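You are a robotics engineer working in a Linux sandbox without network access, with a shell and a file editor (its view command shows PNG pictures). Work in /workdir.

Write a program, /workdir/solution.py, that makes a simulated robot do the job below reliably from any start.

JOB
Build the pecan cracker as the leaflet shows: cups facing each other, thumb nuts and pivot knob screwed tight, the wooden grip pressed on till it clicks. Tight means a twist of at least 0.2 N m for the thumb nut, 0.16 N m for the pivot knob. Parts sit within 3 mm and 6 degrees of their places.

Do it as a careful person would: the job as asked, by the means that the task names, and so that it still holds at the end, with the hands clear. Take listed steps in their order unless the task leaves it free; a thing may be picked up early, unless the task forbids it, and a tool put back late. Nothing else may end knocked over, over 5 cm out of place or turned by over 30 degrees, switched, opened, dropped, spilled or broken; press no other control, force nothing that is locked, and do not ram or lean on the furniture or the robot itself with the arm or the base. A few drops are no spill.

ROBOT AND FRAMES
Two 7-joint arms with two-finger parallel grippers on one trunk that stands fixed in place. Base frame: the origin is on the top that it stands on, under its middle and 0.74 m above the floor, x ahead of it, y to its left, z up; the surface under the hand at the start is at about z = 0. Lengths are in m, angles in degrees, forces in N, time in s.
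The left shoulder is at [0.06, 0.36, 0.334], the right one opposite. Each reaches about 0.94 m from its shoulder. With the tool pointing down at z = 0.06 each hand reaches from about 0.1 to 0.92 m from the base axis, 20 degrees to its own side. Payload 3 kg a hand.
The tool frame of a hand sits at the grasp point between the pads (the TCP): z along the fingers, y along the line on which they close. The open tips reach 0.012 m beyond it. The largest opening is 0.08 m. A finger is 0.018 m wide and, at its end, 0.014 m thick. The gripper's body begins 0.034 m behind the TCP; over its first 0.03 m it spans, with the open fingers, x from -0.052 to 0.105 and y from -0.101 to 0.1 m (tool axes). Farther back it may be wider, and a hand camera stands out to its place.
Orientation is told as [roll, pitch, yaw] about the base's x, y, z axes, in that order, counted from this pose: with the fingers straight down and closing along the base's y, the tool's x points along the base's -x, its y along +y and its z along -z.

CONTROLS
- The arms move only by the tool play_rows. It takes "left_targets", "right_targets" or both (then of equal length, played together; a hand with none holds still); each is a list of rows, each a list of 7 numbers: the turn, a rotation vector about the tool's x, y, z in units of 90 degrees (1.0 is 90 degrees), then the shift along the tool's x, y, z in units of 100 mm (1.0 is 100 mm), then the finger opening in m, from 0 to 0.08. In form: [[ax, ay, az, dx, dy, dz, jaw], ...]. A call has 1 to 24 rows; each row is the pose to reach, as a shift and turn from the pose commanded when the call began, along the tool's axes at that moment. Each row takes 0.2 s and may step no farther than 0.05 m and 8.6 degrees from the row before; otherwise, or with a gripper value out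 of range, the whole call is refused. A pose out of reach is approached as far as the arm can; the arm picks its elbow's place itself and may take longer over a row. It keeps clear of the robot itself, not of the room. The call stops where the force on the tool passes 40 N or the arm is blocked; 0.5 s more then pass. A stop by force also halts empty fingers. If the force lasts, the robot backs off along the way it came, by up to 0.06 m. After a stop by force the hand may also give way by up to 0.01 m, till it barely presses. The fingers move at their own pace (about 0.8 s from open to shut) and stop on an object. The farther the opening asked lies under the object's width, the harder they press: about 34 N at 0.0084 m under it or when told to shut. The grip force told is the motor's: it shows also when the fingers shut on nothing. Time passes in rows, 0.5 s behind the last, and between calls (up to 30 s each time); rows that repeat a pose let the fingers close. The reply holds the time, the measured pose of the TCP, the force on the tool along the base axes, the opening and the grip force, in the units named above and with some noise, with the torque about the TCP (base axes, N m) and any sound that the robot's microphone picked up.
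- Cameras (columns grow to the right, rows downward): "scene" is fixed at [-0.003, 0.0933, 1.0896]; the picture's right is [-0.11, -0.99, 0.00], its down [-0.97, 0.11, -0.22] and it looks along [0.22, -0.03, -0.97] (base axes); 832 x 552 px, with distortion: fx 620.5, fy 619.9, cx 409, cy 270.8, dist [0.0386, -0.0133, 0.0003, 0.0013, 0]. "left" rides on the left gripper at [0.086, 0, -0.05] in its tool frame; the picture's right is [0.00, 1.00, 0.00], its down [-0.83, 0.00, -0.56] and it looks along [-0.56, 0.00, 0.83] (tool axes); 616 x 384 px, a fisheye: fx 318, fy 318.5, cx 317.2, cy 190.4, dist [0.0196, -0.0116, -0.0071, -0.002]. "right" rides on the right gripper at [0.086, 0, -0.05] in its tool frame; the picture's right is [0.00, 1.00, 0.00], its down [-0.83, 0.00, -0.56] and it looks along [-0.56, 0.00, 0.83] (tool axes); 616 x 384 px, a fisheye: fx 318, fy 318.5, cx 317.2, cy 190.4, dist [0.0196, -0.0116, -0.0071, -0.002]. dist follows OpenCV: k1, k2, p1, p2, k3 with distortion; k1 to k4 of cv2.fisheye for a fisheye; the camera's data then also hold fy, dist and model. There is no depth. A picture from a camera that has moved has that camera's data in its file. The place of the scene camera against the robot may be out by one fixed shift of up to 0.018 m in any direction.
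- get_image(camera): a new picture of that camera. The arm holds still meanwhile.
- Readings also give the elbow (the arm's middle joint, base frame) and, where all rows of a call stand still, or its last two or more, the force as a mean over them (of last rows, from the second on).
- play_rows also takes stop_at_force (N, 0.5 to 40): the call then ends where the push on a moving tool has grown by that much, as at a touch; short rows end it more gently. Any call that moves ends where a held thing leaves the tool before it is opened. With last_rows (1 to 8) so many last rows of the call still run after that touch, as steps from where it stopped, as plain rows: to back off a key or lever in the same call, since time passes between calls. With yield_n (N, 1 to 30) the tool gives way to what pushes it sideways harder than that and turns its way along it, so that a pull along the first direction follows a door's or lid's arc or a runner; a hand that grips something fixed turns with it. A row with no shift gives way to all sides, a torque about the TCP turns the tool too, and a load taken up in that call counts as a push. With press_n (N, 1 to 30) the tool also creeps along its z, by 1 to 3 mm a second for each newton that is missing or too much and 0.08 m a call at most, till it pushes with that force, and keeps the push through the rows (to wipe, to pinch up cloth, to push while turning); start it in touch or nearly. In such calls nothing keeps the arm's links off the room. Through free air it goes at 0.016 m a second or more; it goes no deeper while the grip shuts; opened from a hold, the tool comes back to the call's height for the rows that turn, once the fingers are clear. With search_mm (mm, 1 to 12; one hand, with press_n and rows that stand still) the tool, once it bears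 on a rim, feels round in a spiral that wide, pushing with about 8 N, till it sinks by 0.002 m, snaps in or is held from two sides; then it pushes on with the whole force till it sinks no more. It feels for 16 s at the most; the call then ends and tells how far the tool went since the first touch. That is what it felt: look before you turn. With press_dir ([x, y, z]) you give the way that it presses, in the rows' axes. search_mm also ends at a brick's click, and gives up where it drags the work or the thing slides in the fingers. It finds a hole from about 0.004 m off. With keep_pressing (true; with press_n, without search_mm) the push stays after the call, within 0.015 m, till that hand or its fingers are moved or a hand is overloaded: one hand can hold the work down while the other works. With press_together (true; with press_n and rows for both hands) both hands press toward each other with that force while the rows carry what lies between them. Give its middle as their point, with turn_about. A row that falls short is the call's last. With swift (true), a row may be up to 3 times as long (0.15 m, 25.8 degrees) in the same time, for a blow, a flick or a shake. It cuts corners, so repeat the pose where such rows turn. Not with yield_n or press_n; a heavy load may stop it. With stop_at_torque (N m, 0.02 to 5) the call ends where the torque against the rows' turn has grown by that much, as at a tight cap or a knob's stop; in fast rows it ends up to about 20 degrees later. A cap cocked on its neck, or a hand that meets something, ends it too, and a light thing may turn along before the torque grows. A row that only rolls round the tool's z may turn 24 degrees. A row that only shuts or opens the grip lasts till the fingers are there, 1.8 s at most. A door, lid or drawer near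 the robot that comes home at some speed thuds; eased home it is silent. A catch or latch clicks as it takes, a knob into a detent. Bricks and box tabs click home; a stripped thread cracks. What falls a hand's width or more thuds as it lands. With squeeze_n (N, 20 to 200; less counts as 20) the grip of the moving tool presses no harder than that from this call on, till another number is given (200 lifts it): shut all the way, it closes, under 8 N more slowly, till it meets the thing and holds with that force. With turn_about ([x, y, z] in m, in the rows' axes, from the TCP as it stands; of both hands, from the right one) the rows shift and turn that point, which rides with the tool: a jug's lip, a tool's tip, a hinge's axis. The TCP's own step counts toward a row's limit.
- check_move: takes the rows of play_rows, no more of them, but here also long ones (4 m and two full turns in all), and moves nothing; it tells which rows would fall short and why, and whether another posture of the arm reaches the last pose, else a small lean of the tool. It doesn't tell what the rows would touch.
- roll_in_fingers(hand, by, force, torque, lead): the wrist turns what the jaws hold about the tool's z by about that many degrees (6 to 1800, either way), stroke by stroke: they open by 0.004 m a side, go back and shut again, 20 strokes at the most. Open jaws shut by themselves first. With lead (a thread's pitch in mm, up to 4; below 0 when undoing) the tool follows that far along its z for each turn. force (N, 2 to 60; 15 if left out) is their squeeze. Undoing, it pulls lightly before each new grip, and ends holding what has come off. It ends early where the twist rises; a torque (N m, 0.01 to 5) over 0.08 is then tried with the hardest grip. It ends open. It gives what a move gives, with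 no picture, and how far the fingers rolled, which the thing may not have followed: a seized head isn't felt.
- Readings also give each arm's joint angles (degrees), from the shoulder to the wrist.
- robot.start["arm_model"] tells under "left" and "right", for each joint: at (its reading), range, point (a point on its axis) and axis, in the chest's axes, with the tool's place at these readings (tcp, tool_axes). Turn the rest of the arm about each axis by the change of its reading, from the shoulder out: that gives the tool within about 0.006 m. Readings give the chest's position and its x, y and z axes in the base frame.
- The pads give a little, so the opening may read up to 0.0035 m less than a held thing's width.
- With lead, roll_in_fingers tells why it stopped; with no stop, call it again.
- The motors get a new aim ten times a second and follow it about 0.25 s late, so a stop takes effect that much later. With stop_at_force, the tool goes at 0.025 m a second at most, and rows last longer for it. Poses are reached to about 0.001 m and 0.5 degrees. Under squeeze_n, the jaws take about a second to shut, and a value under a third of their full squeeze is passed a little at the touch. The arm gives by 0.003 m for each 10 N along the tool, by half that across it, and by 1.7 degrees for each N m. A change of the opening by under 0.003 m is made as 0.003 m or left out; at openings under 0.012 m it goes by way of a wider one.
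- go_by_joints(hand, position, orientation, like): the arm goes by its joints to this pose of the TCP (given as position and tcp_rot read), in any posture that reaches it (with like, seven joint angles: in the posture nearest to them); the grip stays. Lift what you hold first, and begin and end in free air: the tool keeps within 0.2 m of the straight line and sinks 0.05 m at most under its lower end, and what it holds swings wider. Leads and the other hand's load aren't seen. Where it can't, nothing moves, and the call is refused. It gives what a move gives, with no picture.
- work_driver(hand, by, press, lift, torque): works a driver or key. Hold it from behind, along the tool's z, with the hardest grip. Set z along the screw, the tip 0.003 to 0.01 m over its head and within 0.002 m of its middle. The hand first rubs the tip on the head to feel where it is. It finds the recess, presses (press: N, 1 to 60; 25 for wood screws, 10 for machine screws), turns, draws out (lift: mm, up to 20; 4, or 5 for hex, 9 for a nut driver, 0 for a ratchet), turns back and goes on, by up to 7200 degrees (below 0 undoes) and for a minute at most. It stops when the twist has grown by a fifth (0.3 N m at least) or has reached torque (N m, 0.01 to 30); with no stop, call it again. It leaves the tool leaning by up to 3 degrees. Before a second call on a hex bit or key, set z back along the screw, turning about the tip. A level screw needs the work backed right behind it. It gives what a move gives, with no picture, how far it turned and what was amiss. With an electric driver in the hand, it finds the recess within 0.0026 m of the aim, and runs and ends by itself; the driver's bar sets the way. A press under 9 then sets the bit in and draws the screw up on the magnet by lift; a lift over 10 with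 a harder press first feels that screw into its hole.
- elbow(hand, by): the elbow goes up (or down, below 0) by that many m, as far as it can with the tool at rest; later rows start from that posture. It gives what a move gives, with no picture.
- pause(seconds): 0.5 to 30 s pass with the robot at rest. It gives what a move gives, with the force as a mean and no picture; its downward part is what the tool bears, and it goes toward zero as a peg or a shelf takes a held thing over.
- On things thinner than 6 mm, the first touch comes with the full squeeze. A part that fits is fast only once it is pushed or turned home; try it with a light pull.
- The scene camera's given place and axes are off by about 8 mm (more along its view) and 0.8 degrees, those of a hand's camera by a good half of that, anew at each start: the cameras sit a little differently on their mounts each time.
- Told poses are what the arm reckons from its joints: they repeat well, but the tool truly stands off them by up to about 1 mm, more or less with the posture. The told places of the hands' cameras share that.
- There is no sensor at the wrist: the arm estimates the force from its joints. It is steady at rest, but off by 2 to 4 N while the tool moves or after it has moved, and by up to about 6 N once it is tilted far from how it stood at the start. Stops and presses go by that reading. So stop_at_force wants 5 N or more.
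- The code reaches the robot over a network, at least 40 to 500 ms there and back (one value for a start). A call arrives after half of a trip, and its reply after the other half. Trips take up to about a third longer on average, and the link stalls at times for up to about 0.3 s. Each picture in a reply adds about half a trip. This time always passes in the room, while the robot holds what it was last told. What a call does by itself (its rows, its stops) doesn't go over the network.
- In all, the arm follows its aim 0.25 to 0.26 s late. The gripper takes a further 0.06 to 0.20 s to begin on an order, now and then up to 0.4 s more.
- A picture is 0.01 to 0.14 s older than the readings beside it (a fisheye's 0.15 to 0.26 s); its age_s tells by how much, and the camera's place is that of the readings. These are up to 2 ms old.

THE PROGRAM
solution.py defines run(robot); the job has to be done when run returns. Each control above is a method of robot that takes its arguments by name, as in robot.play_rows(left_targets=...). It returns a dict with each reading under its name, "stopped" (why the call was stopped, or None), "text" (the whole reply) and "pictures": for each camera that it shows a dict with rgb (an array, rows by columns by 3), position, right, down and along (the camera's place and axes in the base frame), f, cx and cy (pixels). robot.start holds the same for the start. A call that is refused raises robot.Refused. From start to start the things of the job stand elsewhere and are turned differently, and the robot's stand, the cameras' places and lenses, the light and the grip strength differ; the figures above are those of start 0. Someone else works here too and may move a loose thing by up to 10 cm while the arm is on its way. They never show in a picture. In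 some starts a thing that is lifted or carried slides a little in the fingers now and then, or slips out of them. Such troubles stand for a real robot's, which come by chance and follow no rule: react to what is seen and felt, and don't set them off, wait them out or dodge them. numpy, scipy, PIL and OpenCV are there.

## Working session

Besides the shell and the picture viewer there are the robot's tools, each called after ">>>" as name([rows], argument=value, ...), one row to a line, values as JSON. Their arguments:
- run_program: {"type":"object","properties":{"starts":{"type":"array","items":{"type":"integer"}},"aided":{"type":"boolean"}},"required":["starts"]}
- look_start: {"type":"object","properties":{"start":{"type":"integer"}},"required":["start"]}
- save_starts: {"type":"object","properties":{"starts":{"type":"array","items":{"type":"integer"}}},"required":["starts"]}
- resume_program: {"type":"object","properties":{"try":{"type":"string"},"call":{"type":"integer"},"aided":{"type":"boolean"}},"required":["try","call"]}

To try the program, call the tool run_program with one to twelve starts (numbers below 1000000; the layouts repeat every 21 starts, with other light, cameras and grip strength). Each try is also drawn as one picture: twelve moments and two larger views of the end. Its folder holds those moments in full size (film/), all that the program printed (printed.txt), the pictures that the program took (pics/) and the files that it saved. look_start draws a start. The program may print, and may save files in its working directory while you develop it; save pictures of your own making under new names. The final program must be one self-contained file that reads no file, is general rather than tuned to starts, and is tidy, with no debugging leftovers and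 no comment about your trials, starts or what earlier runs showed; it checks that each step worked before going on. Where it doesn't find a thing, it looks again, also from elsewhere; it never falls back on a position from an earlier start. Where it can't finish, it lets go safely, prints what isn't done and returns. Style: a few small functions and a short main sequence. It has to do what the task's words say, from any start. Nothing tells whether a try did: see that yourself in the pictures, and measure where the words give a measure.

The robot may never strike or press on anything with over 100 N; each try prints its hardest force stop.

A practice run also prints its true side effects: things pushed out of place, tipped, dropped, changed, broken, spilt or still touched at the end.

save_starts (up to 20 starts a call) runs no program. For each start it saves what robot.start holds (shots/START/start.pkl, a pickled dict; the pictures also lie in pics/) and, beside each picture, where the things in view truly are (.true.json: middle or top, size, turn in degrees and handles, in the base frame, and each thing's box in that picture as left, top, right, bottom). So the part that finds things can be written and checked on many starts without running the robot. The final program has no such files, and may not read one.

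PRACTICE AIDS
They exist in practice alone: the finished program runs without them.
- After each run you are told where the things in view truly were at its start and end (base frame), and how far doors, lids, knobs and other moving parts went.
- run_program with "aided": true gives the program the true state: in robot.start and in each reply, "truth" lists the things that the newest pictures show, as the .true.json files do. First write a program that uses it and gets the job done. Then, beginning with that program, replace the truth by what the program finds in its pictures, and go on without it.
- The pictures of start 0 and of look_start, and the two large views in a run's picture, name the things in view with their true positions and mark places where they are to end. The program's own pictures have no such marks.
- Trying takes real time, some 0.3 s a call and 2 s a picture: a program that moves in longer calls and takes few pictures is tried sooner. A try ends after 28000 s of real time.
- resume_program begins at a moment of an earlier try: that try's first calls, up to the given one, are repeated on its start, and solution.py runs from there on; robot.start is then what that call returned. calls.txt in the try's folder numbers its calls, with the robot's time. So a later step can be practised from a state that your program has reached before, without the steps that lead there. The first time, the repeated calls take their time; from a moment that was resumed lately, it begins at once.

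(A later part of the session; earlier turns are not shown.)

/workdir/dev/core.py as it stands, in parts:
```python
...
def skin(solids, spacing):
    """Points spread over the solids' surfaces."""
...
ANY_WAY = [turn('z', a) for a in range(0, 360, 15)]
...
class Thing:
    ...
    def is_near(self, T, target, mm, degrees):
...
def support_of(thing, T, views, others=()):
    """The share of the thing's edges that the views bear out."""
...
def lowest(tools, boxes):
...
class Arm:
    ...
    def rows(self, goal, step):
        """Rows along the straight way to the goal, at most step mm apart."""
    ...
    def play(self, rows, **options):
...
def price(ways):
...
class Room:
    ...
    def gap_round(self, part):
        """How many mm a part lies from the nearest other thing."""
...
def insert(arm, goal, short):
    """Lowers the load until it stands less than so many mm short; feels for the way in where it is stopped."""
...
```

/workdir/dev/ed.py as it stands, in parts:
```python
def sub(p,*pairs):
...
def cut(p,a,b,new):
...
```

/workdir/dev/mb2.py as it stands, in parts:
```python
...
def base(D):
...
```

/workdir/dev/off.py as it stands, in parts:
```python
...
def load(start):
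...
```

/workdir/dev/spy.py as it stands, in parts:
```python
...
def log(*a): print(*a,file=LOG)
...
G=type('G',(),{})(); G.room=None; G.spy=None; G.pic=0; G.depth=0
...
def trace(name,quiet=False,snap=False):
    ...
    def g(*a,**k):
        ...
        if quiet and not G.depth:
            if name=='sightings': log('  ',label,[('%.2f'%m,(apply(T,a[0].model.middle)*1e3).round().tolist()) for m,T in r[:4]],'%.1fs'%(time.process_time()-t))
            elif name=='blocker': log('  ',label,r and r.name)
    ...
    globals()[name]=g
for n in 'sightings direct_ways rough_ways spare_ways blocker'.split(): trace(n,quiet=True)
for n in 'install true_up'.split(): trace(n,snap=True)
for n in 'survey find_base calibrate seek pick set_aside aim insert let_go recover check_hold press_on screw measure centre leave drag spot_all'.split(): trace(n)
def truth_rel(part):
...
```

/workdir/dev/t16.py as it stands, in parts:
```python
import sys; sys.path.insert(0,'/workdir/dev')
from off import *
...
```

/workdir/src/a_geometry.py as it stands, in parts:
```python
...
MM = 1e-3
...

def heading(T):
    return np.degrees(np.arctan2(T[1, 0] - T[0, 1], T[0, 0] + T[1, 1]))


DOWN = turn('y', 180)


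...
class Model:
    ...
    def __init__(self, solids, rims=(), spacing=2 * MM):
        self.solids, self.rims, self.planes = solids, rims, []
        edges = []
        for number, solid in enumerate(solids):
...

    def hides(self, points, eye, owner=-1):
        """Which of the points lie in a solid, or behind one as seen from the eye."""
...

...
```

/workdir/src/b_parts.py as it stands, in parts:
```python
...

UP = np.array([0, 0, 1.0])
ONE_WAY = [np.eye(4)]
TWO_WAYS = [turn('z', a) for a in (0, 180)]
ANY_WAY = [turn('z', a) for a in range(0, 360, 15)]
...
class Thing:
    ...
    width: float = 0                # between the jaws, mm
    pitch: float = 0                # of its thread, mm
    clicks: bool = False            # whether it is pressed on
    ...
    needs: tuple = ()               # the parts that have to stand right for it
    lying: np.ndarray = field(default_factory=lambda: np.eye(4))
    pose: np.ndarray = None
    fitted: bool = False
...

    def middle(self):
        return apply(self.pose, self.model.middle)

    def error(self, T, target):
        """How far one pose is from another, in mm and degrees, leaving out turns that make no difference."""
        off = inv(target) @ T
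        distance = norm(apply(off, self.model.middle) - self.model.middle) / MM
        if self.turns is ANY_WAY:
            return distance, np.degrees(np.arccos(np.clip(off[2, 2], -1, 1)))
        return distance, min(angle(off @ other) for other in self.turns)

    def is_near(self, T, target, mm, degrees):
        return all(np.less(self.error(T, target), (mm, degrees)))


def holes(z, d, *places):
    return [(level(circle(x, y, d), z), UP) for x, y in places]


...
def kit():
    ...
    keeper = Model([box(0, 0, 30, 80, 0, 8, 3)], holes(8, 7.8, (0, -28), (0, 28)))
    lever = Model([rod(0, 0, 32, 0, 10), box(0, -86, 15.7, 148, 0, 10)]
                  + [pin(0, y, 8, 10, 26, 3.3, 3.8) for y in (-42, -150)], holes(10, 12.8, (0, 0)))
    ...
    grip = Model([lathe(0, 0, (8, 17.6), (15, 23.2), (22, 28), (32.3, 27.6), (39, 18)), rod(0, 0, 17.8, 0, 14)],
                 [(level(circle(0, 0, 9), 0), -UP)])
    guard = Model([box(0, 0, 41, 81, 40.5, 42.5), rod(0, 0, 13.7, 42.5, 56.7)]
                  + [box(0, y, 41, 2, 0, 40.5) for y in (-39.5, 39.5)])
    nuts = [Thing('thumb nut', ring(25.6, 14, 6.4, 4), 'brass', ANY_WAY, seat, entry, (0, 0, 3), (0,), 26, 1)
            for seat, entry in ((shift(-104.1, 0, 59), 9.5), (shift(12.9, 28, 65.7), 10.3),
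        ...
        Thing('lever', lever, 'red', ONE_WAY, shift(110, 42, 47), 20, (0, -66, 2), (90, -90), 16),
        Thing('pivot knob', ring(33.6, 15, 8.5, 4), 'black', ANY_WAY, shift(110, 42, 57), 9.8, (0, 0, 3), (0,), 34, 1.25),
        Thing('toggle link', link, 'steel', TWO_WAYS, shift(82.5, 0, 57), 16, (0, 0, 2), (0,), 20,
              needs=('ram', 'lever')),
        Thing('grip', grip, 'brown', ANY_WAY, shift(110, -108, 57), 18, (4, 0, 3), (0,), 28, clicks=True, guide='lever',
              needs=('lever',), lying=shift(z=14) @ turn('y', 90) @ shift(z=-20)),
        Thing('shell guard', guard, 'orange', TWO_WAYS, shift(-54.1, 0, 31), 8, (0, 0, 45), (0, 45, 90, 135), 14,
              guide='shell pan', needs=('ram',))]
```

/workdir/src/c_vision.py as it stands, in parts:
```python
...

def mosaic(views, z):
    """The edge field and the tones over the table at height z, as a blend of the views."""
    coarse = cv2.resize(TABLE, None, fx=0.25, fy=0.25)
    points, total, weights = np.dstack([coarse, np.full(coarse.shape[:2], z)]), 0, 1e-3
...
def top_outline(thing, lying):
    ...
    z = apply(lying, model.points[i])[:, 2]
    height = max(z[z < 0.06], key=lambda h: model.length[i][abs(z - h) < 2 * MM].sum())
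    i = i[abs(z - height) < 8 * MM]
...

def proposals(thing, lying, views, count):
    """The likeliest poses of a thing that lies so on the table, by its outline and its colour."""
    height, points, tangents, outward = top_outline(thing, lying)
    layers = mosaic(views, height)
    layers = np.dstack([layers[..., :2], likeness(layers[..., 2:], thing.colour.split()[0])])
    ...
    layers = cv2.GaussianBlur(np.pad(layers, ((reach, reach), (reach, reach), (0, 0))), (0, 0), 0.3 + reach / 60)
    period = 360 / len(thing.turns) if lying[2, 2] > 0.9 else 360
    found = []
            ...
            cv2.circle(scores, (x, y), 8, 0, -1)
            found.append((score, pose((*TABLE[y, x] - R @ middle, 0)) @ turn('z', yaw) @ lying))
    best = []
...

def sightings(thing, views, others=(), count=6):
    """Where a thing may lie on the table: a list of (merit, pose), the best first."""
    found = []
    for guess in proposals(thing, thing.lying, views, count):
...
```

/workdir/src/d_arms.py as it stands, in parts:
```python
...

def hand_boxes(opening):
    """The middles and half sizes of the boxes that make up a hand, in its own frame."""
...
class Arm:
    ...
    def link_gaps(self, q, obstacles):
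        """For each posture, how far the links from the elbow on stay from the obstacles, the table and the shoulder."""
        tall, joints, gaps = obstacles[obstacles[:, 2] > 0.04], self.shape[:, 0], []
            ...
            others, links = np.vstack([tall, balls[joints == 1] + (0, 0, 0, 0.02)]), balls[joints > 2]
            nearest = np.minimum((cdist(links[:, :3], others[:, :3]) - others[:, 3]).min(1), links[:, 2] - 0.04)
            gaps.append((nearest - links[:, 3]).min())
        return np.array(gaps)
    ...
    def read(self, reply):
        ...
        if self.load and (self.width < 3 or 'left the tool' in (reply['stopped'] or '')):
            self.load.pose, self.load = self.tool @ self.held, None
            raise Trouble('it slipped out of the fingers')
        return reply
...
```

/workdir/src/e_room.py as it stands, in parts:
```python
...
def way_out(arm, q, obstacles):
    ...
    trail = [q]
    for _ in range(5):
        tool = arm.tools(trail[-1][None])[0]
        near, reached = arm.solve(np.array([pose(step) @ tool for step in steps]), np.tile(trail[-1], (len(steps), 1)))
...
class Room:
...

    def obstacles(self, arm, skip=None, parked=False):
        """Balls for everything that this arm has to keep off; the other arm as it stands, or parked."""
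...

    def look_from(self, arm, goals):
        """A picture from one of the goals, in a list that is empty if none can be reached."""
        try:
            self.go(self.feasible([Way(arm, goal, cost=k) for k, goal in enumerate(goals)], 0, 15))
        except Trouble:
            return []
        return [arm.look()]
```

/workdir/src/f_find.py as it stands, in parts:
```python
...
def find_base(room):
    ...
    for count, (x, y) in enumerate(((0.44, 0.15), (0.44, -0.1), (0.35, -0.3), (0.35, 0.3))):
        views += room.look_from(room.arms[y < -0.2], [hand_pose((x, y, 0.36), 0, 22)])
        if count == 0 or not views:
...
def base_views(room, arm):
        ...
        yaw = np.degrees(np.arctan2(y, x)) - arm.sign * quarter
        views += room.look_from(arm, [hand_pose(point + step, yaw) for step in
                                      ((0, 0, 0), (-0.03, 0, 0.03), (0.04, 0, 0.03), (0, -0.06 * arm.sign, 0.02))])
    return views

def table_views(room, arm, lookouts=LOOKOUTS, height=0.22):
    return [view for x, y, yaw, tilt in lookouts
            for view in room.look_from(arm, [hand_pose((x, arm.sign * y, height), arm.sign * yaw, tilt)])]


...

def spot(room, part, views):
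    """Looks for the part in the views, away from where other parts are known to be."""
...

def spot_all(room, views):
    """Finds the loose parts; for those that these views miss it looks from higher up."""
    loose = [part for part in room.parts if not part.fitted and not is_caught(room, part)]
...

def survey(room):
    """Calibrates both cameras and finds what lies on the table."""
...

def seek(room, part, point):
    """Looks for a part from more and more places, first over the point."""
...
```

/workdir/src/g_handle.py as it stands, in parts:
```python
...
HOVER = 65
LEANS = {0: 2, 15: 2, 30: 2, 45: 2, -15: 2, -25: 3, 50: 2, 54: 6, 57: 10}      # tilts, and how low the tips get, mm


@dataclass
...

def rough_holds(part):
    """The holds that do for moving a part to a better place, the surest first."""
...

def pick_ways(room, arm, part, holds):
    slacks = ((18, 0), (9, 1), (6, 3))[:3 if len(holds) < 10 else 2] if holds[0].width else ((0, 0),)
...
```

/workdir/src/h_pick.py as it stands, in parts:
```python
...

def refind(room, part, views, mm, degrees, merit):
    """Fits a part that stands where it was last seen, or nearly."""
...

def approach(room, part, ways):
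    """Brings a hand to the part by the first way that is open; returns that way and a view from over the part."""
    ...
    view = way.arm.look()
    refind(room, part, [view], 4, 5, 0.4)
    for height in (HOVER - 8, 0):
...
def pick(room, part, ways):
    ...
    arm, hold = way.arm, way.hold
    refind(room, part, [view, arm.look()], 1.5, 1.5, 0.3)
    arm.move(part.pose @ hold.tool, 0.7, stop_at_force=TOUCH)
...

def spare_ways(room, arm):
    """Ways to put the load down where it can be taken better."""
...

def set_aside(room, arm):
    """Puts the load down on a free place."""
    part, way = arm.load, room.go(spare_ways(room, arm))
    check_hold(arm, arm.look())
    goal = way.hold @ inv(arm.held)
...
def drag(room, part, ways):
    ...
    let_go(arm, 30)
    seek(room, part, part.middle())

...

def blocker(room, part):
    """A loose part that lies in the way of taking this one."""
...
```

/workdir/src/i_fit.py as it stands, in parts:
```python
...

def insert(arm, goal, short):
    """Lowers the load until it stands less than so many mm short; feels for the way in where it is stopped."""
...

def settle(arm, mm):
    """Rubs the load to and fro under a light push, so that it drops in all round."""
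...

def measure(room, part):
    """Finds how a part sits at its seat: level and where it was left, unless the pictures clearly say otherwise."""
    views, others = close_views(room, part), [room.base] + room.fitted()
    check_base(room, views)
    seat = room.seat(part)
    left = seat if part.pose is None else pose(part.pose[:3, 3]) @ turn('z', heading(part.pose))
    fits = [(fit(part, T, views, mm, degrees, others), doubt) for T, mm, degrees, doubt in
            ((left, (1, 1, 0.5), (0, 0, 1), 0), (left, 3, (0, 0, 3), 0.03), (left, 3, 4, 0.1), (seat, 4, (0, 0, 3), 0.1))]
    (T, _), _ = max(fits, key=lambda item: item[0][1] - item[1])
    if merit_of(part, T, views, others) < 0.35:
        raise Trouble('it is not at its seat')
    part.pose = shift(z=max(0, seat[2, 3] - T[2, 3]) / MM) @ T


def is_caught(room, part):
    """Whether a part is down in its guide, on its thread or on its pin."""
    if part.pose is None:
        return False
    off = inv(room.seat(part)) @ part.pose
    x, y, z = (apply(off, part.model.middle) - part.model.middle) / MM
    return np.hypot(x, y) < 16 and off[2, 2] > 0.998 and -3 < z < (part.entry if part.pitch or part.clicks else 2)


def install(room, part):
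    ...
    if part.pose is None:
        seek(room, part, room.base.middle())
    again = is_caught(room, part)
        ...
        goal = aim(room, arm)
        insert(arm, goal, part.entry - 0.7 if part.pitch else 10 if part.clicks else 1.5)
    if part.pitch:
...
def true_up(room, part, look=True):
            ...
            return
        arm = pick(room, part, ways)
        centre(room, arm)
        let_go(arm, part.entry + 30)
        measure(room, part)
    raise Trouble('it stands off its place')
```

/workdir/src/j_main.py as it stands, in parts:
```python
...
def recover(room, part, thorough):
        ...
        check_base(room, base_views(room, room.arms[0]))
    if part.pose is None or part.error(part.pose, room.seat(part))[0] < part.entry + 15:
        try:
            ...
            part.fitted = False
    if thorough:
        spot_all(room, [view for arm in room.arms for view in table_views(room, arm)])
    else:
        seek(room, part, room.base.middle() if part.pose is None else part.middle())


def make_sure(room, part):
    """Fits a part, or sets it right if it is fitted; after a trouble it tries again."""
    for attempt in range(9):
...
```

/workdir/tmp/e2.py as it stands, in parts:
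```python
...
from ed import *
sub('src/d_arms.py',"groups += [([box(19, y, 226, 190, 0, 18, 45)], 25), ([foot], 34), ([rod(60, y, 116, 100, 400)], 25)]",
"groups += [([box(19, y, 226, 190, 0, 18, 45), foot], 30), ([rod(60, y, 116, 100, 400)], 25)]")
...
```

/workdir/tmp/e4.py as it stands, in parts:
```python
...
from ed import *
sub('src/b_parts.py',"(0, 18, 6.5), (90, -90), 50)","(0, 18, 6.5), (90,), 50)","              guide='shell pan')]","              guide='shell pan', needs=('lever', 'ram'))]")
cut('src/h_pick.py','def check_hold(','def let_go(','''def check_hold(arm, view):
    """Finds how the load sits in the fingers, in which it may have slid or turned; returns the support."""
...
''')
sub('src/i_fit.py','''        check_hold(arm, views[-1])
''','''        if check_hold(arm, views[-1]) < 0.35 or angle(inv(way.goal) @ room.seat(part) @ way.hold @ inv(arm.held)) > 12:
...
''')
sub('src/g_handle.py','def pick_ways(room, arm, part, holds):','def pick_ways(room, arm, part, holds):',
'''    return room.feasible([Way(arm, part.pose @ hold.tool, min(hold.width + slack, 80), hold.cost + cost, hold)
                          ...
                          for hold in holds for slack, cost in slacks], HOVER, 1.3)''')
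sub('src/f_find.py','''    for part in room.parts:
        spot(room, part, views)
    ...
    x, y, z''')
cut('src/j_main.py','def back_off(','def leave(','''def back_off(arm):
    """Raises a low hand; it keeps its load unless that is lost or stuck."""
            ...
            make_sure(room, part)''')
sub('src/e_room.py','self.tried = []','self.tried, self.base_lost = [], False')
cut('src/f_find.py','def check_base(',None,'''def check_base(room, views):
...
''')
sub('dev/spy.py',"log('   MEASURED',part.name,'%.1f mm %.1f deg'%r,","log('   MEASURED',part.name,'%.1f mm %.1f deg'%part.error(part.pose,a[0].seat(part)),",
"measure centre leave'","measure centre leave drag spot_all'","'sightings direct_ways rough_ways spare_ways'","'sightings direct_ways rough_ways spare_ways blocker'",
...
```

```bash
cd /workdir; cat dev/ed.py; cp -r src tmp/src_027; cat > tmp/e1.py <<'E'
import sys; sys.path.insert(0,'/workdir/dev')
from ed import *
# geometry
sub('src/a_geometry.py','''def heading(T):''','''def between(a, b):
    """The angle between unit vectors."""
    return np.degrees(np.arccos(np.clip((a * b).sum(-1), -1, 1)))


def heading(T):''',
'''DOWN = turn('y', 180)
''','''UP = np.array([0, 0, 1.0])
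DOWN = turn('y', 180)
''',
'''        self.solids, self.rims, self.planes = solids, rims, []
''','''        self.solids, self.planes = solids, []
        self.corners = np.vstack([solid.reshape(-1, 3) for solid in solids])
''',
'''    def hides(self, points, eye, owner=-1):''','''    def resting(self, down):
        """Its pose on the table's origin with this direction of its own pointing down."""
        x = unit(np.cross(np.eye(3)[abs(down).argmin()], down))
        T = pose(axes=np.array([x, np.cross(x, down), -down]))
        return pose((*-apply(T, self.middle)[:2], (self.corners @ down).max())) @ T

    def contains(self, points):
        return np.any([(points @ normals.T < offsets).all(1) for normals, offsets in self.planes], 0)

    def hides(self, points, eye, owner=-1):''')
sub('src/b_parts.py','''UP = np.array([0, 0, 1.0])
''','',
'''    pitch: float = 0 ''','''    short: float = 1.5              # how far over its seat it may stop when it is put on, mm
    pitch: float = 0 ''',
'''    lying: np.ndarray = field(default_factory=lambda: np.eye(4))
''','''    lying: np.ndarray = field(default_factory=lambda: np.eye(4))    # how it has to lie to be taken and fitted
''',
'''    def middle(self):
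        return apply(self.pose, self.model.middle)
''','''    def middle(self):
        return apply(self.pose, self.model.middle)

    def down(self):
        return -self.pose[2, :3]

    def righted(self, down):
        """The nearest direction of its own that points down when it lies as it should."""
        return unit(down * (1, 1, 0)) if self.lies_on_side() else 0 * down - UP

    def lean(self, down):
        return between(down, self.righted(down))

    def rests(self):
        """How it may lie after a fall: on each of its sides that differ, the right one first."""
        downs = [-UP, UP, (1, 0, 0), (0, 1, 0), (-1, 0, 0), (0, -1, 0)][:{1: 6, 2: 4}.get(len(self.turns), 3)]
        return [self.lying] + [self.model.resting(down) for down in np.array(downs) if self.lean(down) > 1]
''',
'''np.degrees(np.arccos(np.clip(off[2, 2], -1, 1)))''','between(off[2, :3], UP)',
'''def holes(z, d, *places):
    return [(level(circle(x, y, d), z), UP) for x, y in places]
''','''def holes(height, d, *places):
    return [(level(circle(x, y, d), z), normal) for x, y in places for z, normal in ((0, -UP), (height, UP))]
''',
'''[rod(0, 0, 32, 0, 10), box(0, -86, 15.7, 148, 0, 10)]''','''[box(0, -86, 15.7, 148, 0, 10), rod(0, 0, 32, 0, 10)]''',
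'''                 [(level(circle(0, 0, 9), 0), -UP)])''','''                 holes(0, 9, (0, 0))[:1])''',
'''seat, entry, (0, 0, 3), (0,), 26, 1)''','''seat, entry, (0, 0, 3), (0,), 26, entry - 0.7, 1)''',
'''9.8, (0, 0, 3), (0,), 34, 1.25),''','''9.8, (0, 0, 3), (0,), 34,
              9.1, 1.25),''',
'''(4, 0, 3), (0,), 28, clicks=True, guide='lever',
              needs=('lever',), lying''','''(4, 0, 3), (0,), 28, 10, clicks=True,
              guide='lever', needs=('lever',), lying''',
'''(0, 45, 90, 135), 14,
''','''(0, 45, 90, 135), 14, 5,
''')
# vision
sub('src/c_vision.py','''def mosaic(views, z):
    """The edge field and the tones over the table at height z, as a blend of the views."""
    coarse = cv2.resize(TABLE,''','''def patch(point, reach):
    """The cells of the table within so many m of a point."""
    (i, j), k = np.clip(np.int32((point[:2] - TABLE[0, 0]) / CELL / 4), 0, (112, 171)), int(reach / CELL / 4)
    return TABLE[4 * max(j - k, 0):4 * (j + k), 4 * max(i - k, 0):4 * (i + k)]


def mosaic(views, cells, z):
    """The edge field and the tones over the cells at height z, as a blend of the views."""
    coarse = cv2.resize(cells,''',
'''    height = max(z[z < 0.06], key=lambda h: model.length[i][abs(z - h) < 2 * MM].sum())''',
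'''    height = max(z[z < z.min() + 0.06], key=lambda h: model.length[i][abs(z - h) < 2 * MM].sum())''',
'''def proposals(thing, lying, views, count):
    """The likeliest poses of a thing that lies so on the table, by its outline and its colour."""''','''def proposals(thing, lying, views, count, cells=TABLE):
    """The likeliest poses of a thing that lies so, by its outline and its colour."""''',
'mosaic(views, height)','mosaic(views, cells, height)',
'period = 360 / len(thing.turns) if lying[2, 2] > 0.9 else 360','period = 360 / len(thing.turns) if abs(lying[2, 2]) > 0.9 else 360',
'TABLE[y, x] - R','cells[y, x] - R')
s=open('src/c_vision.py').read(); s=s[:s.index('\n\ndef sightings')]; open('src/c_vision.py','w').write(s)
# arms
sub('src/d_arms.py','''        """For each posture, how far the links from the elbow on stay from the obstacles, the table and the shoulder."""''',
'''        """For each posture, how far the links from the elbow on stay from the obstacles, the room and the shoulder."""''',
'''            nearest = np.minimum((cdist(links[:, :3], others[:, :3]) - others[:, 3]).min(1), links[:, 2] - 0.04)
''','''            nearest = np.min([(cdist(links[:, :3], others[:, :3]) - others[:, 3]).min(1), links[:, 2] - 0.04,
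                              WALL - links[:, 0]], 0)
''',
'''def hand_boxes(opening):''','''WALL = 0.75     # the arms keep this side of the wall behind the table


def hand_boxes(opening):''',
'''            self.load.pose, self.load = self.tool @ self.held, None
''','''            T = self.tool @ self.held
            self.load.pose, self.load = pose(-apply(T, self.load.model.corners)[:, 2].min() * UP) @ T, None
''')
sub('src/e_room.py','''    for _ in range(5):
        tool = arm.tools''','''    for _ in range(10):
        tool = arm.tools''',
'''    def obstacles(self,''','''    def is_free(self, part, T):
        """Whether a part could have this pose, as far as no other thing is in its place."""
        core = apply(T, (self.skins[part] + part.model.middle) / 2)
        return all(thing.model.contains(apply(inv(thing.pose), core)).mean() < 0.7
                   for thing in self.skins if thing is not part and thing.pose is not None)

    def obstacles(self,''',
'''    def look_from(self, arm, goals):
        """A picture from one of the goals, in a list that is empty if none can be reached."""
        try:
            self.go(self.feasible([Way(arm, goal, cost=k) for k, goal in enumerate(goals)], 0, 15))
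        except Trouble:
            return []
        return [arm.look()]
''','''    def look_from(self, *wishes):
        """A picture from the best of the ways, given arm by arm, in a list that is empty if none is open."""
        try:
            way = self.go(cheapest([way for ways in wishes for way in self.feasible(ways, 0, 15)]))
        except Trouble:
            return []
        return [way.arm.look()]
''')
sub('src/f_find.py','''room.look_from(room.arms[y < -0.2], [hand_pose((x, y, 0.36), 0, 22)])''','''room.look_from([Way(room.arms[y < -0.2], hand_pose((x, y, 0.36), 0, 22))])''',
'''        views += room.look_from(arm, [hand_pose(point + step, yaw) for step in
                                      ((0, 0, 0), (-0.03, 0, 0.03), (0.04, 0, 0.03), (0, -0.06 * arm.sign, 0.02))])
''','''        steps = (0, 0, 0), (-0.03, 0, 0.03), (0.04, 0, 0.03), (0, -0.06 * arm.sign, 0.02)
        views += room.look_from([Way(arm, hand_pose(point + step, yaw), cost=rank) for rank, step in enumerate(steps)])
''',
'''room.look_from(arm, [hand_pose((x, arm.sign * y, height), arm.sign * yaw, tilt)])]
''','''room.look_from([Way(arm, hand_pose((x, arm.sign * y, height), arm.sign * yaw, tilt))])]


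def close_views(room, point):
    """Two pictures of a point, from different sides."""
    point, views = np.r_[point[:2], np.clip(point[2] + 0.025, 0.03, 0.055)], []

    def wish(arm, yaw, tilt, distance):
        goal = hand_pose(point, yaw, tilt) @ shift(x=-25, z=-distance)
        alike = sum(max(0, 75 - angle(inv(view.tool) @ goal)) for view in views)
        return Way(arm, goal, cost=10 * norm(arm.tool[:3, 3] - point) + angle(inv(arm.tool) @ goal) / 60
                   + alike / 10 + abs(tilt) / 15 + distance / 20)

    for _ in range(2):
        views += room.look_from(*([wish(arm, yaw, *stance) for yaw in range(0, 360, 20)
                                   for stance in ((0, 80), (0, 125), (30, 110), (-20, 110), (40, 170))] for arm in room.arms))
    return views
''')
cut('src/f_find.py','def spot(room','def survey','''def sightings(room, part, views, guesses, mm=(2, 2, 0.3), degrees=(0, 0, 4)):
    """The guesses fitted to the views: a list of (merit, pose), the best first."""
    others, found = [room.base] + room.fitted(), []
    for guess in guesses:
        close = nearest(views, part, guess)
        T, _ = fit(part, guess, close, mm, degrees, others)
        if room.is_free(part, T):
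            found.append((merit_of(part, T, close, others), T))
    return sorted(found, key=lambda item: -item[0])


def spot(room, part, views):
    """Looks for a part that lies as it should."""
    found = sightings(room, part, views, proposals(part, part.lying, views, 6))
    part.pose = next((T for merit, T in found if merit > 0.5), None)


def spot_all(room, parts, views):
    """Finds loose parts; for those that these views miss it looks from higher up."""
    for part in parts:
        part.pose = None
    for part in parts:
        spot(room, part, views)
    missing = [part for part in parts if part.pose is None]
    if missing:
        views = views + [view for arm in room.arms for view in table_views(room, arm, height=0.3)]
        for part in missing:
            spot(room, part, views)


''')
sub('src/f_find.py','    spot_all(room, views)\n','    spot_all(room, room.parts, views)\n')
s=open('src/f_find.py').read(); s=s[:s.index('def seek')]+'''def best_sighting(room, part, views, cells, guesses=()):
    """The merit and the pose of a part that may lie on any side, on the table or on the base, flat or aslant."""
    def merit(item):
        return item[0] - 0.03 * (part.lean(-item[1][2, :3]) > 5)

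    guesses = list(guesses)
    for lying, height in itertools.product(part.rests(), (0, 27, 57)):
        guesses += [T for T in proposals(part, shift(z=height) @ lying, views, 3, cells)
                    if not height or (abs(apply(inv(room.base.pose) @ T, part.model.middle)) < (0.17, 0.1, 1)).all()]
    found = sightings(room, part, views, guesses, (2, 2, 1.5))
    for count in (8, 3):
        found.sort(key=merit, reverse=True)
        found += [(value - 0.07, T) for value, T in sightings(room, part, views, [T for _, T in found[:count]], (3, 3, 7), 10)]
    return max(found, key=merit, default=(0, None))


def inspect(room, part, T, views):
    """Takes a close look at where the part is thought to be, and returns whether it is there."""
    for _ in range(3):
        point = apply(T, part.model.middle)
        views = close_views(room, point) + views
        merit, T = best_sighting(room, part, views, patch(point, 0.14), [T, room.seat(part)])
        if merit < 0.4:
            return False
        if norm(apply(T, part.model.middle) - point) < 0.03:
            break
    part.pose = T
    return True


def seek(room, part):
    """Looks for a part where it was last, and then from more and more places."""
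    last, views = room.seat(part) if part.pose is None else part.pose, []
    if inspect(room, part, last, []):
        return
    places = [(arm, lookout, height) for height in (0.2, 0.3) for arm in room.arms for lookout in LOOKOUTS]
    places.sort(key=lambda p: norm((p[1][0] - 0.04, p[0].sign * p[1][1]) - last[:2, 3]) + 10 * p[2])
    for count, (arm, lookout, height) in enumerate(places, 1):
        views += table_views(room, arm, [lookout], height)
        if count in (2, 5, 12, 24) and views:
            merit, T = best_sighting(room, part, views, patch(last[:3, 3], 0.12 * count))
            if merit > 0.3 and inspect(room, part, T, views):
                return
    raise Trouble('it is nowhere to be seen')


def check_base(room, views):
    """Fits the base anew, since it may have been pushed."""
    if not views:
        raise Trouble('the base cannot be looked at')
    for mm, degrees, enough in ((1.5, 0.7, 0.4), (8, 4, 0.33)):
        T, support = fit(room.base, room.base.pose, views, (mm, mm, 0.7), (0.05, 0.05, degrees), room.fitted())
        room.base_lost = support < enough
        if not room.base_lost:
            return room.set_base(T)
    raise Trouble('the base is not where it was')
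'''
open('src/f_find.py','w').write(s)
E
python3 tmp/e1.py; grep -n "rough_ways thumb" -A3 runs/027_start7/log.txt | cut -c1-150 | head
```

```text
def sub(p,*pairs):
    p='/workdir/'+p; s=open(p).read()
    for a,b in zip(pairs[::2],pairs[1::2]):
        assert a in s,(p,a); s=s.replace(a,b)
    open(p,'w').write(s)
def cut(p,a,b,new):
    p='/workdir/'+p; s=open(p).read(); i=s.index(a); j=s.index(b,i+1) if b else len(s)
    open(p,'w').write(s[:i]+new+s[j:])
470:   rough_ways thumb nut 50 [('l', 2.2, 44), ('l', 2.2, 44), ('l', 2.3, 44)] 2.7s
471-# 334 pick thumb nut
472-    > 335 585s r go_by_joints   @ [ 419.7 -500.1  420.7] [0.0, 0.1, -0.2] w37.8 F [1.0, 2.7, -0.7] T 0.07 [-22, -31, 0, 136, 0, 75, -21] 
473-    > 336 587s l go_by_joints   @ [334.2 428.6  80.8] [-0.1, 15.1, 30.0] w25.7 F [0.4, 2.6, 2.0] T 0.31 [-20, -2, 5, 167, 8, 30, 7] 
--
606:   rough_ways thumb nut 6 [('l', 8.4, 43), ('l', 8.7, 40), ('l', 9.4, 34)] 12.7s
607-   direct_ways thumb nut 0 [] 0.3s
608-# 431 pick thumb nut
609-    > 432 794s l go_by_joints   @ [179.1 391.6  85.5] [0.1, 54.0, 0.1] w31.6 F [-0.9, -0.3, 0.5] T 0.01 [-6, 3, -1, 169, -6, 63, -1] 
```

```bash
cd /workdir; cat > tmp/e2.py <<'E'
import sys; sys.path.insert(0,'/workdir/dev')
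from ed import *
cut('src/g_handle.py','def rough_holds','def pick_ways','''def landings(part, hold):
    """How a part in this hold can be put down, turned as far as may be to how it should lie: (cost, down) by cost."""
    downs = -TILTED[:, 2, :3] @ hold.tool[:3, :3].T
    downs = np.where(part.lean(downs)[:, None] < 5, part.righted(downs), downs)
    heights = ((part.model.corners - hold.tool[:3, 3]) @ downs.T).max(0)
    fall = np.maximum(0, -lowest(TILTED, hand_boxes(hold.width)) - heights) / MM
    return sorted(zip(part.lean(downs) / 6 + fall / 2 + between(-TILTED[:, 2, :3], UP) / 100, downs), key=lambda item: item[0])


def rough_holds(part):
    """The holds that do for moving a part to a better place or turning it over, the surest first."""
    lying = part.model.resting(part.down())
    points = apply(lying, skin(part.model.solids, 1.5 * MM))
    middle, holds = points.mean(0) / MM, []
    heights = np.round([0, middle[2] - 10, points[:, 2].max() / MM - 12])
    leans = {(tilt, max(tips, least)) for tilt, least in LEANS.items() for tips in heights}
    for yaw, (tilt, tips) in itertools.product(range(0, 360, 15), sorted(leans)):
        tool, ahead = pinch_pose(*middle[:2], tips, yaw, tilt), turn('z', yaw)[:3, 0]
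        x, y, z = apply(inv(tool), points).T / MM
        for along in np.r_[-72:-16:8, -16:16:2 if tilt > 45 else 8, 16:73:8]:
            steps = (np.outer(along + np.r_[0, -4, 4, 0, -11, 11], ahead) + np.outer([0, 0, 0, 2.5, 0, 0], UP)) @ tool[:3, :3]
            pads, *moved = (abs(x - steps[:, :1]) < 8.5) & (abs(z - 2 - steps[:, 2:]) < 9.5)
            if pads.sum() < 20:
                continue
            width, across = np.ptp(y[pads]), (y[pads].max() + y[pads].min()) / 2
            # The jaws would squeeze out what is widest at the edge of the pads, and swing what they pinch at a point.
            losses = [width - np.ptp(y[pads & other]) if (pads & other).any() else 1 for other in moved]
            slant = max(*losses[:3], np.ptp(y[pads | moved[0] | moved[1]]) - width)
            if width < 76 and slant < 0.7:
                cost = (3 * slant + 0.2 * sum(losses[3:]) + np.hypot(along, across) / 15 + abs(tilt) / 30
                        + 60 / (np.ptp(x[pads]) * np.ptp(z[pads]) + 10) + 3 * (width < 12) + 2 * (width > 66))
                holds.append(Hold(inv(lying) @ pose(along * MM * ahead) @ tool @ shift(y=across), width, cost))
    if part.lean(part.down()) > 20 and holds:
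        turning = np.array([landings(part, hold)[0][0] for hold in holds])
        holds = [replace(hold, cost=hold.cost + extra) for hold, extra in zip(holds, turning - turning.min())]
    return sorted(holds, key=lambda hold: hold.cost)


def dragging_holds(part):
    """The poses with the shut fingers just over the part."""
    lying = part.model.resting(part.down())
    points, holds = apply(lying, skin(part.model.solids, 1.5 * MM)) / MM, []
    low, high = points[:, :2].min(0), points[:, :2].max(0)
    for share in [(0, 0)] if part.turns is ANY_WAY else itertools.product((-1, 0, 1), repeat=2):
        point = (low + high) / 2 + ((high - low) / 2 - 6) * share
        distances = norm(points[:, :2] - point, axis=1)
        for yaw, tilt in itertools.product(range(0, 360, 15), (0, -20, 25, 45) if distances.min() < 2 else ()):
            back = 12 * np.sin(np.radians(tilt)) - 9 * np.sign(tilt) * np.cos(np.radians(tilt))
            tool = pinch_pose(*point + back * turn('z', yaw)[:2, 0], points[distances < 16, 2].max() + 5, yaw, tilt)
            holds.append(Hold(inv(lying) @ tool, 0, abs(tilt) / 45 + norm(share)))
    return holds


''')
sub('src/g_handle.py','''and how low the tips get, mm
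''','''and how low the tips get, mm
TILTED = np.array([hand_pose((0, 0, 0), 0, tilt) for tilt in range(-45, 80, 3)])
''','''between(-TILTED[:, 2, :3], UP)''','''between(-TILTED[:, :3, 2], UP)''')
cut('src/h_pick.py','def refind','def approach','''def refind(room, part, views, mm, degrees):
    """Fits a part that stands where it was last seen, or nearly."""
    others = [room.base] + room.fitted()
    T, _ = fit(part, part.pose, views, (mm, mm, 0.5), (0, 0, degrees), others)
    if support_of(part, T, views[-1:], others) < 0.35:
        raise Trouble('it is not where it was')
    part.pose = T


''')
sub('src/h_pick.py','[view], 4, 5, 0.4)','[view], 4, 5)','1.5, 1.5, 0.3)','1.5, 1.5)')
cut('src/h_pick.py','def spare_ways','def set_aside','''def spare_ways(room, arm, down):
    """Ways to put the load down, with this direction of its own downward, where it can be taken better."""
    part, was, found = arm.load, arm.load.pose, []
    holds, lying = seating_holds(room, part), part.model.resting(down)
    tool = lying @ inv(arm.held)
    rise = shift(z=max(0, 0.7 - lowest(tool[None], hand_boxes(arm.width + 10))[0] / MM))
    lying = turn('z', heading(arm.tool @ inv(tool))) @ lying
    for rank, point in enumerate(list(spare_places(room, part))):
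        poses = {yaw: pose(point) @ turn('z', yaw) @ lying for yaw in range(-180, 180, 30)}
        spots = [Way(arm, rise @ T @ inv(arm.held), arm.width + 10, rank / 8 + abs(yaw) / 360, T) for yaw, T in poses.items()]
        for way in room.feasible(spots, HOVER, 8)[:2 if part.turns is ANY_WAY and abs(down[2]) > 0.9 else 8]:
            part.pose = way.hold
            if room.gap_round(part) > 8:
                onward = price(direct_ways(room, part, holds)) if part.lean(down) < 1 else 0
                found.append(replace(way, cost=way.cost + onward))
        if sum(way.cost < EASY + rank / 2 for way in found) > 2:
            break
    part.pose = was
    return cheapest(found)


''')
sub('src/h_pick.py','''    part, way = arm.load, room.go(spare_ways(room, arm))
''','''    options = (spare_ways(room, arm, down) for _, down in landings(arm.load, Hold(inv(arm.held), arm.width))[:15:3])
    part, way = arm.load, room.go(next(filter(None, options), []))
''',
'''    arm = pick(room, part, ways)
    lift(arm, HOVER)
    set_aside(room, arm)
''','''    toppled = part.lean(part.down()) > 3
    arm = pick(room, part, ways)
    lift(arm, HOVER)
    set_aside(room, arm)
    if toppled:
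        seek(room, part)
''','seek(room, part, part.middle())','seek(room, part)')
cut('src/h_pick.py','def blocker',None,'''def blocker(room, part, cost):
    """A loose part without which this one could be taken for less than the cost."""
    loose = [other for other in room.parts if other is not part and other.pose is not None and not other.fitted
             and norm(other.middle() - part.middle()) < 0.2]
    poses, found = [other.pose for other in loose], None
    for other in sorted(loose, key=lambda other: norm(other.middle() - part.middle()))[:4]:
        other.pose = None
        if price(rough_ways(room, part)) < cost:
            found = other
            break
    for other, T in zip(loose, poses):
        other.pose = T
    return found


def fetch(room, part):
    """Takes the part so that it can be fitted; if need be, it is first turned over or brought to a better place."""
    holds = seating_holds(room, part)
    for hop in range(5):
        direct = direct_ways(room, part, holds)
        if price(direct) < EASY + 1 + 3 * hop:
            break
        rough, drags, other = rough_ways(room, part), [], None
        if min(price(rough), price(direct) - 2) > 2 * EASY:
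            other = blocker(room, part, min(price(rough) - EASY, 4 * EASY))
            if apply(part.pose, part.model.corners)[:, 2].min() < 3 * MM:
                drags = direct_ways(room, part, dict.fromkeys(room.arms, dragging_holds(part)))
        if other and price(aside := rough_ways(room, other)) < min(price(rough), 4 * EASY):
            relocate(room, other, aside)
        elif price(drags) + 2 * EASY < min(price(direct), price(rough) + EASY - 1):
            drag(room, part, drags)
        elif price(rough) + EASY - 1 < price(direct):
            relocate(room, part, rough)
        else:
            break
    arm = pick(room, part, direct_ways(room, part, holds))
    lift(arm, HOVER)
    return arm
''')
cut('src/i_fit.py','def insert','def settle','''def insert(arm, goal):
    """Lowers the load onto its guide; where it is stopped short, it feels for the way in."""
    for leeway in (0, 0.4, 0.8):
        lower(arm, goal, 2, 1 if arm.load.pitch else 2, TOUCH)
        if height_over(arm, goal) < arm.load.short + leeway:
            return
        arm.play(arm.rows(arm.tool, 1), press_n=8, search_mm=3, press_dir=(-arm.tool[2, :3]).tolist())
    raise Trouble('it does not go in')


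''')
cut('src/i_fit.py','def close_views','def is_caught','''def measure(room, part):
    """Finds how a part sits at its seat: level and where it was left, unless the pictures clearly say otherwise."""
    seat, others = room.seat(part), [room.base] + room.fitted()
    views = close_views(room, apply(seat, part.model.middle))
    check_base(room, views)
    left = pose(part.pose[:3, 3]) @ turn('z', heading(part.pose))
    fits = [(fit(part, T, views, mm, degrees, others), doubt) for T, mm, degrees, doubt in
            ((left, (1, 1, 0.5), (0, 0, 1), 0), (left, 3, (0, 0, 3), 0.03), (left, 3, 4, 0.1), (seat, 4, (0, 0, 3), 0.1))]
    (T, _), _ = max(fits, key=lambda item: item[0][1] - item[1])
    if merit_of(part, T, views, others) < 0.35:
        raise Trouble('it is not at its seat')
    part.pose = shift(z=max(0, room.seat(part)[2, 3] - T[2, 3]) / MM) @ T


''')
sub('src/i_fit.py','''    if part.pose is None:
        return False
    off = inv(room.seat(part)) @ part.pose
    x, y, z = (apply(off, part.model.middle) - part.model.middle) / MM
    return np.hypot(x, y) < 16 and off[2, 2] > 0.998 and -3 < z < (part.entry if part.pitch or part.clicks else 2)
''','''    height = (part.middle() - apply(room.seat(part), part.model.middle))[2] / MM
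    return (part.is_near(part.pose, room.seat(part), 18, 20) and between(part.down(), -UP) < 4
            and -3 < height < (part.entry if part.pitch or part.clicks else 2))
''','seek(room, part, room.base.middle())','seek(room, part)',
'insert(arm, goal, part.entry - 0.7 if part.pitch else 10 if part.clicks else 1.5)','insert(arm, goal)')
cut('src/j_main.py','    if part.pose is None or','def make_sure','''    if thorough:
        loose = [other for other in room.parts if other is not part and not other.fitted]
        spot_all(room, loose, [view for arm in room.arms for view in table_views(room, arm)])
    seek(room, part)
    part.fitted &= is_caught(room, part)


''')
sub('dev/spy.py',"for n in 'sightings direct_ways","for n in 'best_sighting spot direct_ways",
"""if name=='sightings': log('  ',label,[('%.2f'%m,(apply(T,a[0].model.middle)*1e3).round().tolist()) for m,T in r[:4]],'%.1fs'%(time.process_time()-t))""",
"""if name=='best_sighting': log('  ',label,[v.n for v in a[2]],'%.2f'%r[0],r[1] is not None and ((apply(r[1],a[1].model.middle)*1e3).round().tolist(),'lean %.0f'%between(r[1][2,:3],UP),r[1][2,:3].round(2)),'| TRUE',[(t['centre'],t['yaw'],t['tilt']) for t in G.truth if NAMES[t['name']]==a[1].name],'%.1fs'%(time.process_time()-t))
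            elif name=='spot': log('  ',label,a[1].pose is not None and (a[1].middle()*1e3).round())""",
"drag spot_all'","drag spot_all inspect'")
E
python3 tmp/e2.py; python3 dev/build.py; cat dev/t5.py | head -70
```

```text
1756 lines
from off import *
# kinematic dry run of the planner on the true layouts
def swing(self,q): self.q=np.array(q); self.tool=self.tools(self.q[None])[0]; core.SW+=1
Arm.swing=swing; core.SW=0
def goto(arm,T): q,ok=arm.solve(T[None],arm.q[None]); arm.swing(q[0]); arm.tool=T
line=[]
def pick(room,part,ways):
    way=room.go(ways); arm=way.arm; goto(arm,way.goal); arm.load=part; arm.held=inv(arm.tool)@part.pose; arm.width=way.hold.width
    core.LAST=way; return arm
def lift(arm,mm): goto(arm,shift(z=mm)@arm.tool)
def set_aside(room,arm):
    s=room.go(spare_ways(room,arm)); p=arm.load; p.pose=s.hold; arm.load=None; arm.width+=10
    line.append(f'{p.name.split()[-1][:4].upper()}[{arm.side[0]}{core.LAST.cost:.1f}>{s.cost:.1f}]')
def approach(room,part,ways):
    way=room.go(ways); goto(way.arm,way.goal); way.arm.width=0; line.append(f'DRAG-{part.name.split()[-1][:4]}[{way.arm.side[0]}{way.cost:.1f}]'); return way,None
Arm.play=lambda *a,**k:None
Arm.slide=lambda s,g,*a,**k:goto(s,g)
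core.let_go=lambda arm,rise:goto(arm,shift(z=rise)@arm.tool)
core.seek=lambda *a:None
core.pick,core.lift,core.set_aside,core.approach=pick,lift,set_aside,approach
def job(st):
    room=Room(FakeRobot(st)); set_truth(room,st); t0=time.time(); line.clear(); core.SW=0
    for a in room.arms: a.swing(a.rest)
    for p in room.parts:
        n=p.name.split()[-1][:4]
        try:
            if p.pose is None: raise Trouble('unseen')
            arm=fetch(room,p); w=core.LAST
            if w.cost>4: line.append(f'{n}:{arm.side[0]}{w.cost:.1f}')
            s=room.go(seat_ways(room,arm,p,Hold(inv(arm.held),arm.width),-1))
            if s.cost>3.5: line.append(f'{n}-seat:{s.cost:.1f}')
            arm.load=None; arm.width+=8
        except Trouble as e:
            line.append(f'!!{n}:{e}!!')
            for a in room.arms: a.load=None
        p.pose=room.seat(p); p.fitted=True; room.tried=[]
    print(st,*line,'%d swings %.0fs'%(core.SW,time.time()-t0),flush=True)
if __name__=='__main__':
    for st in [int(a) for a in sys.argv[1:]] or range(21): job(st)
```

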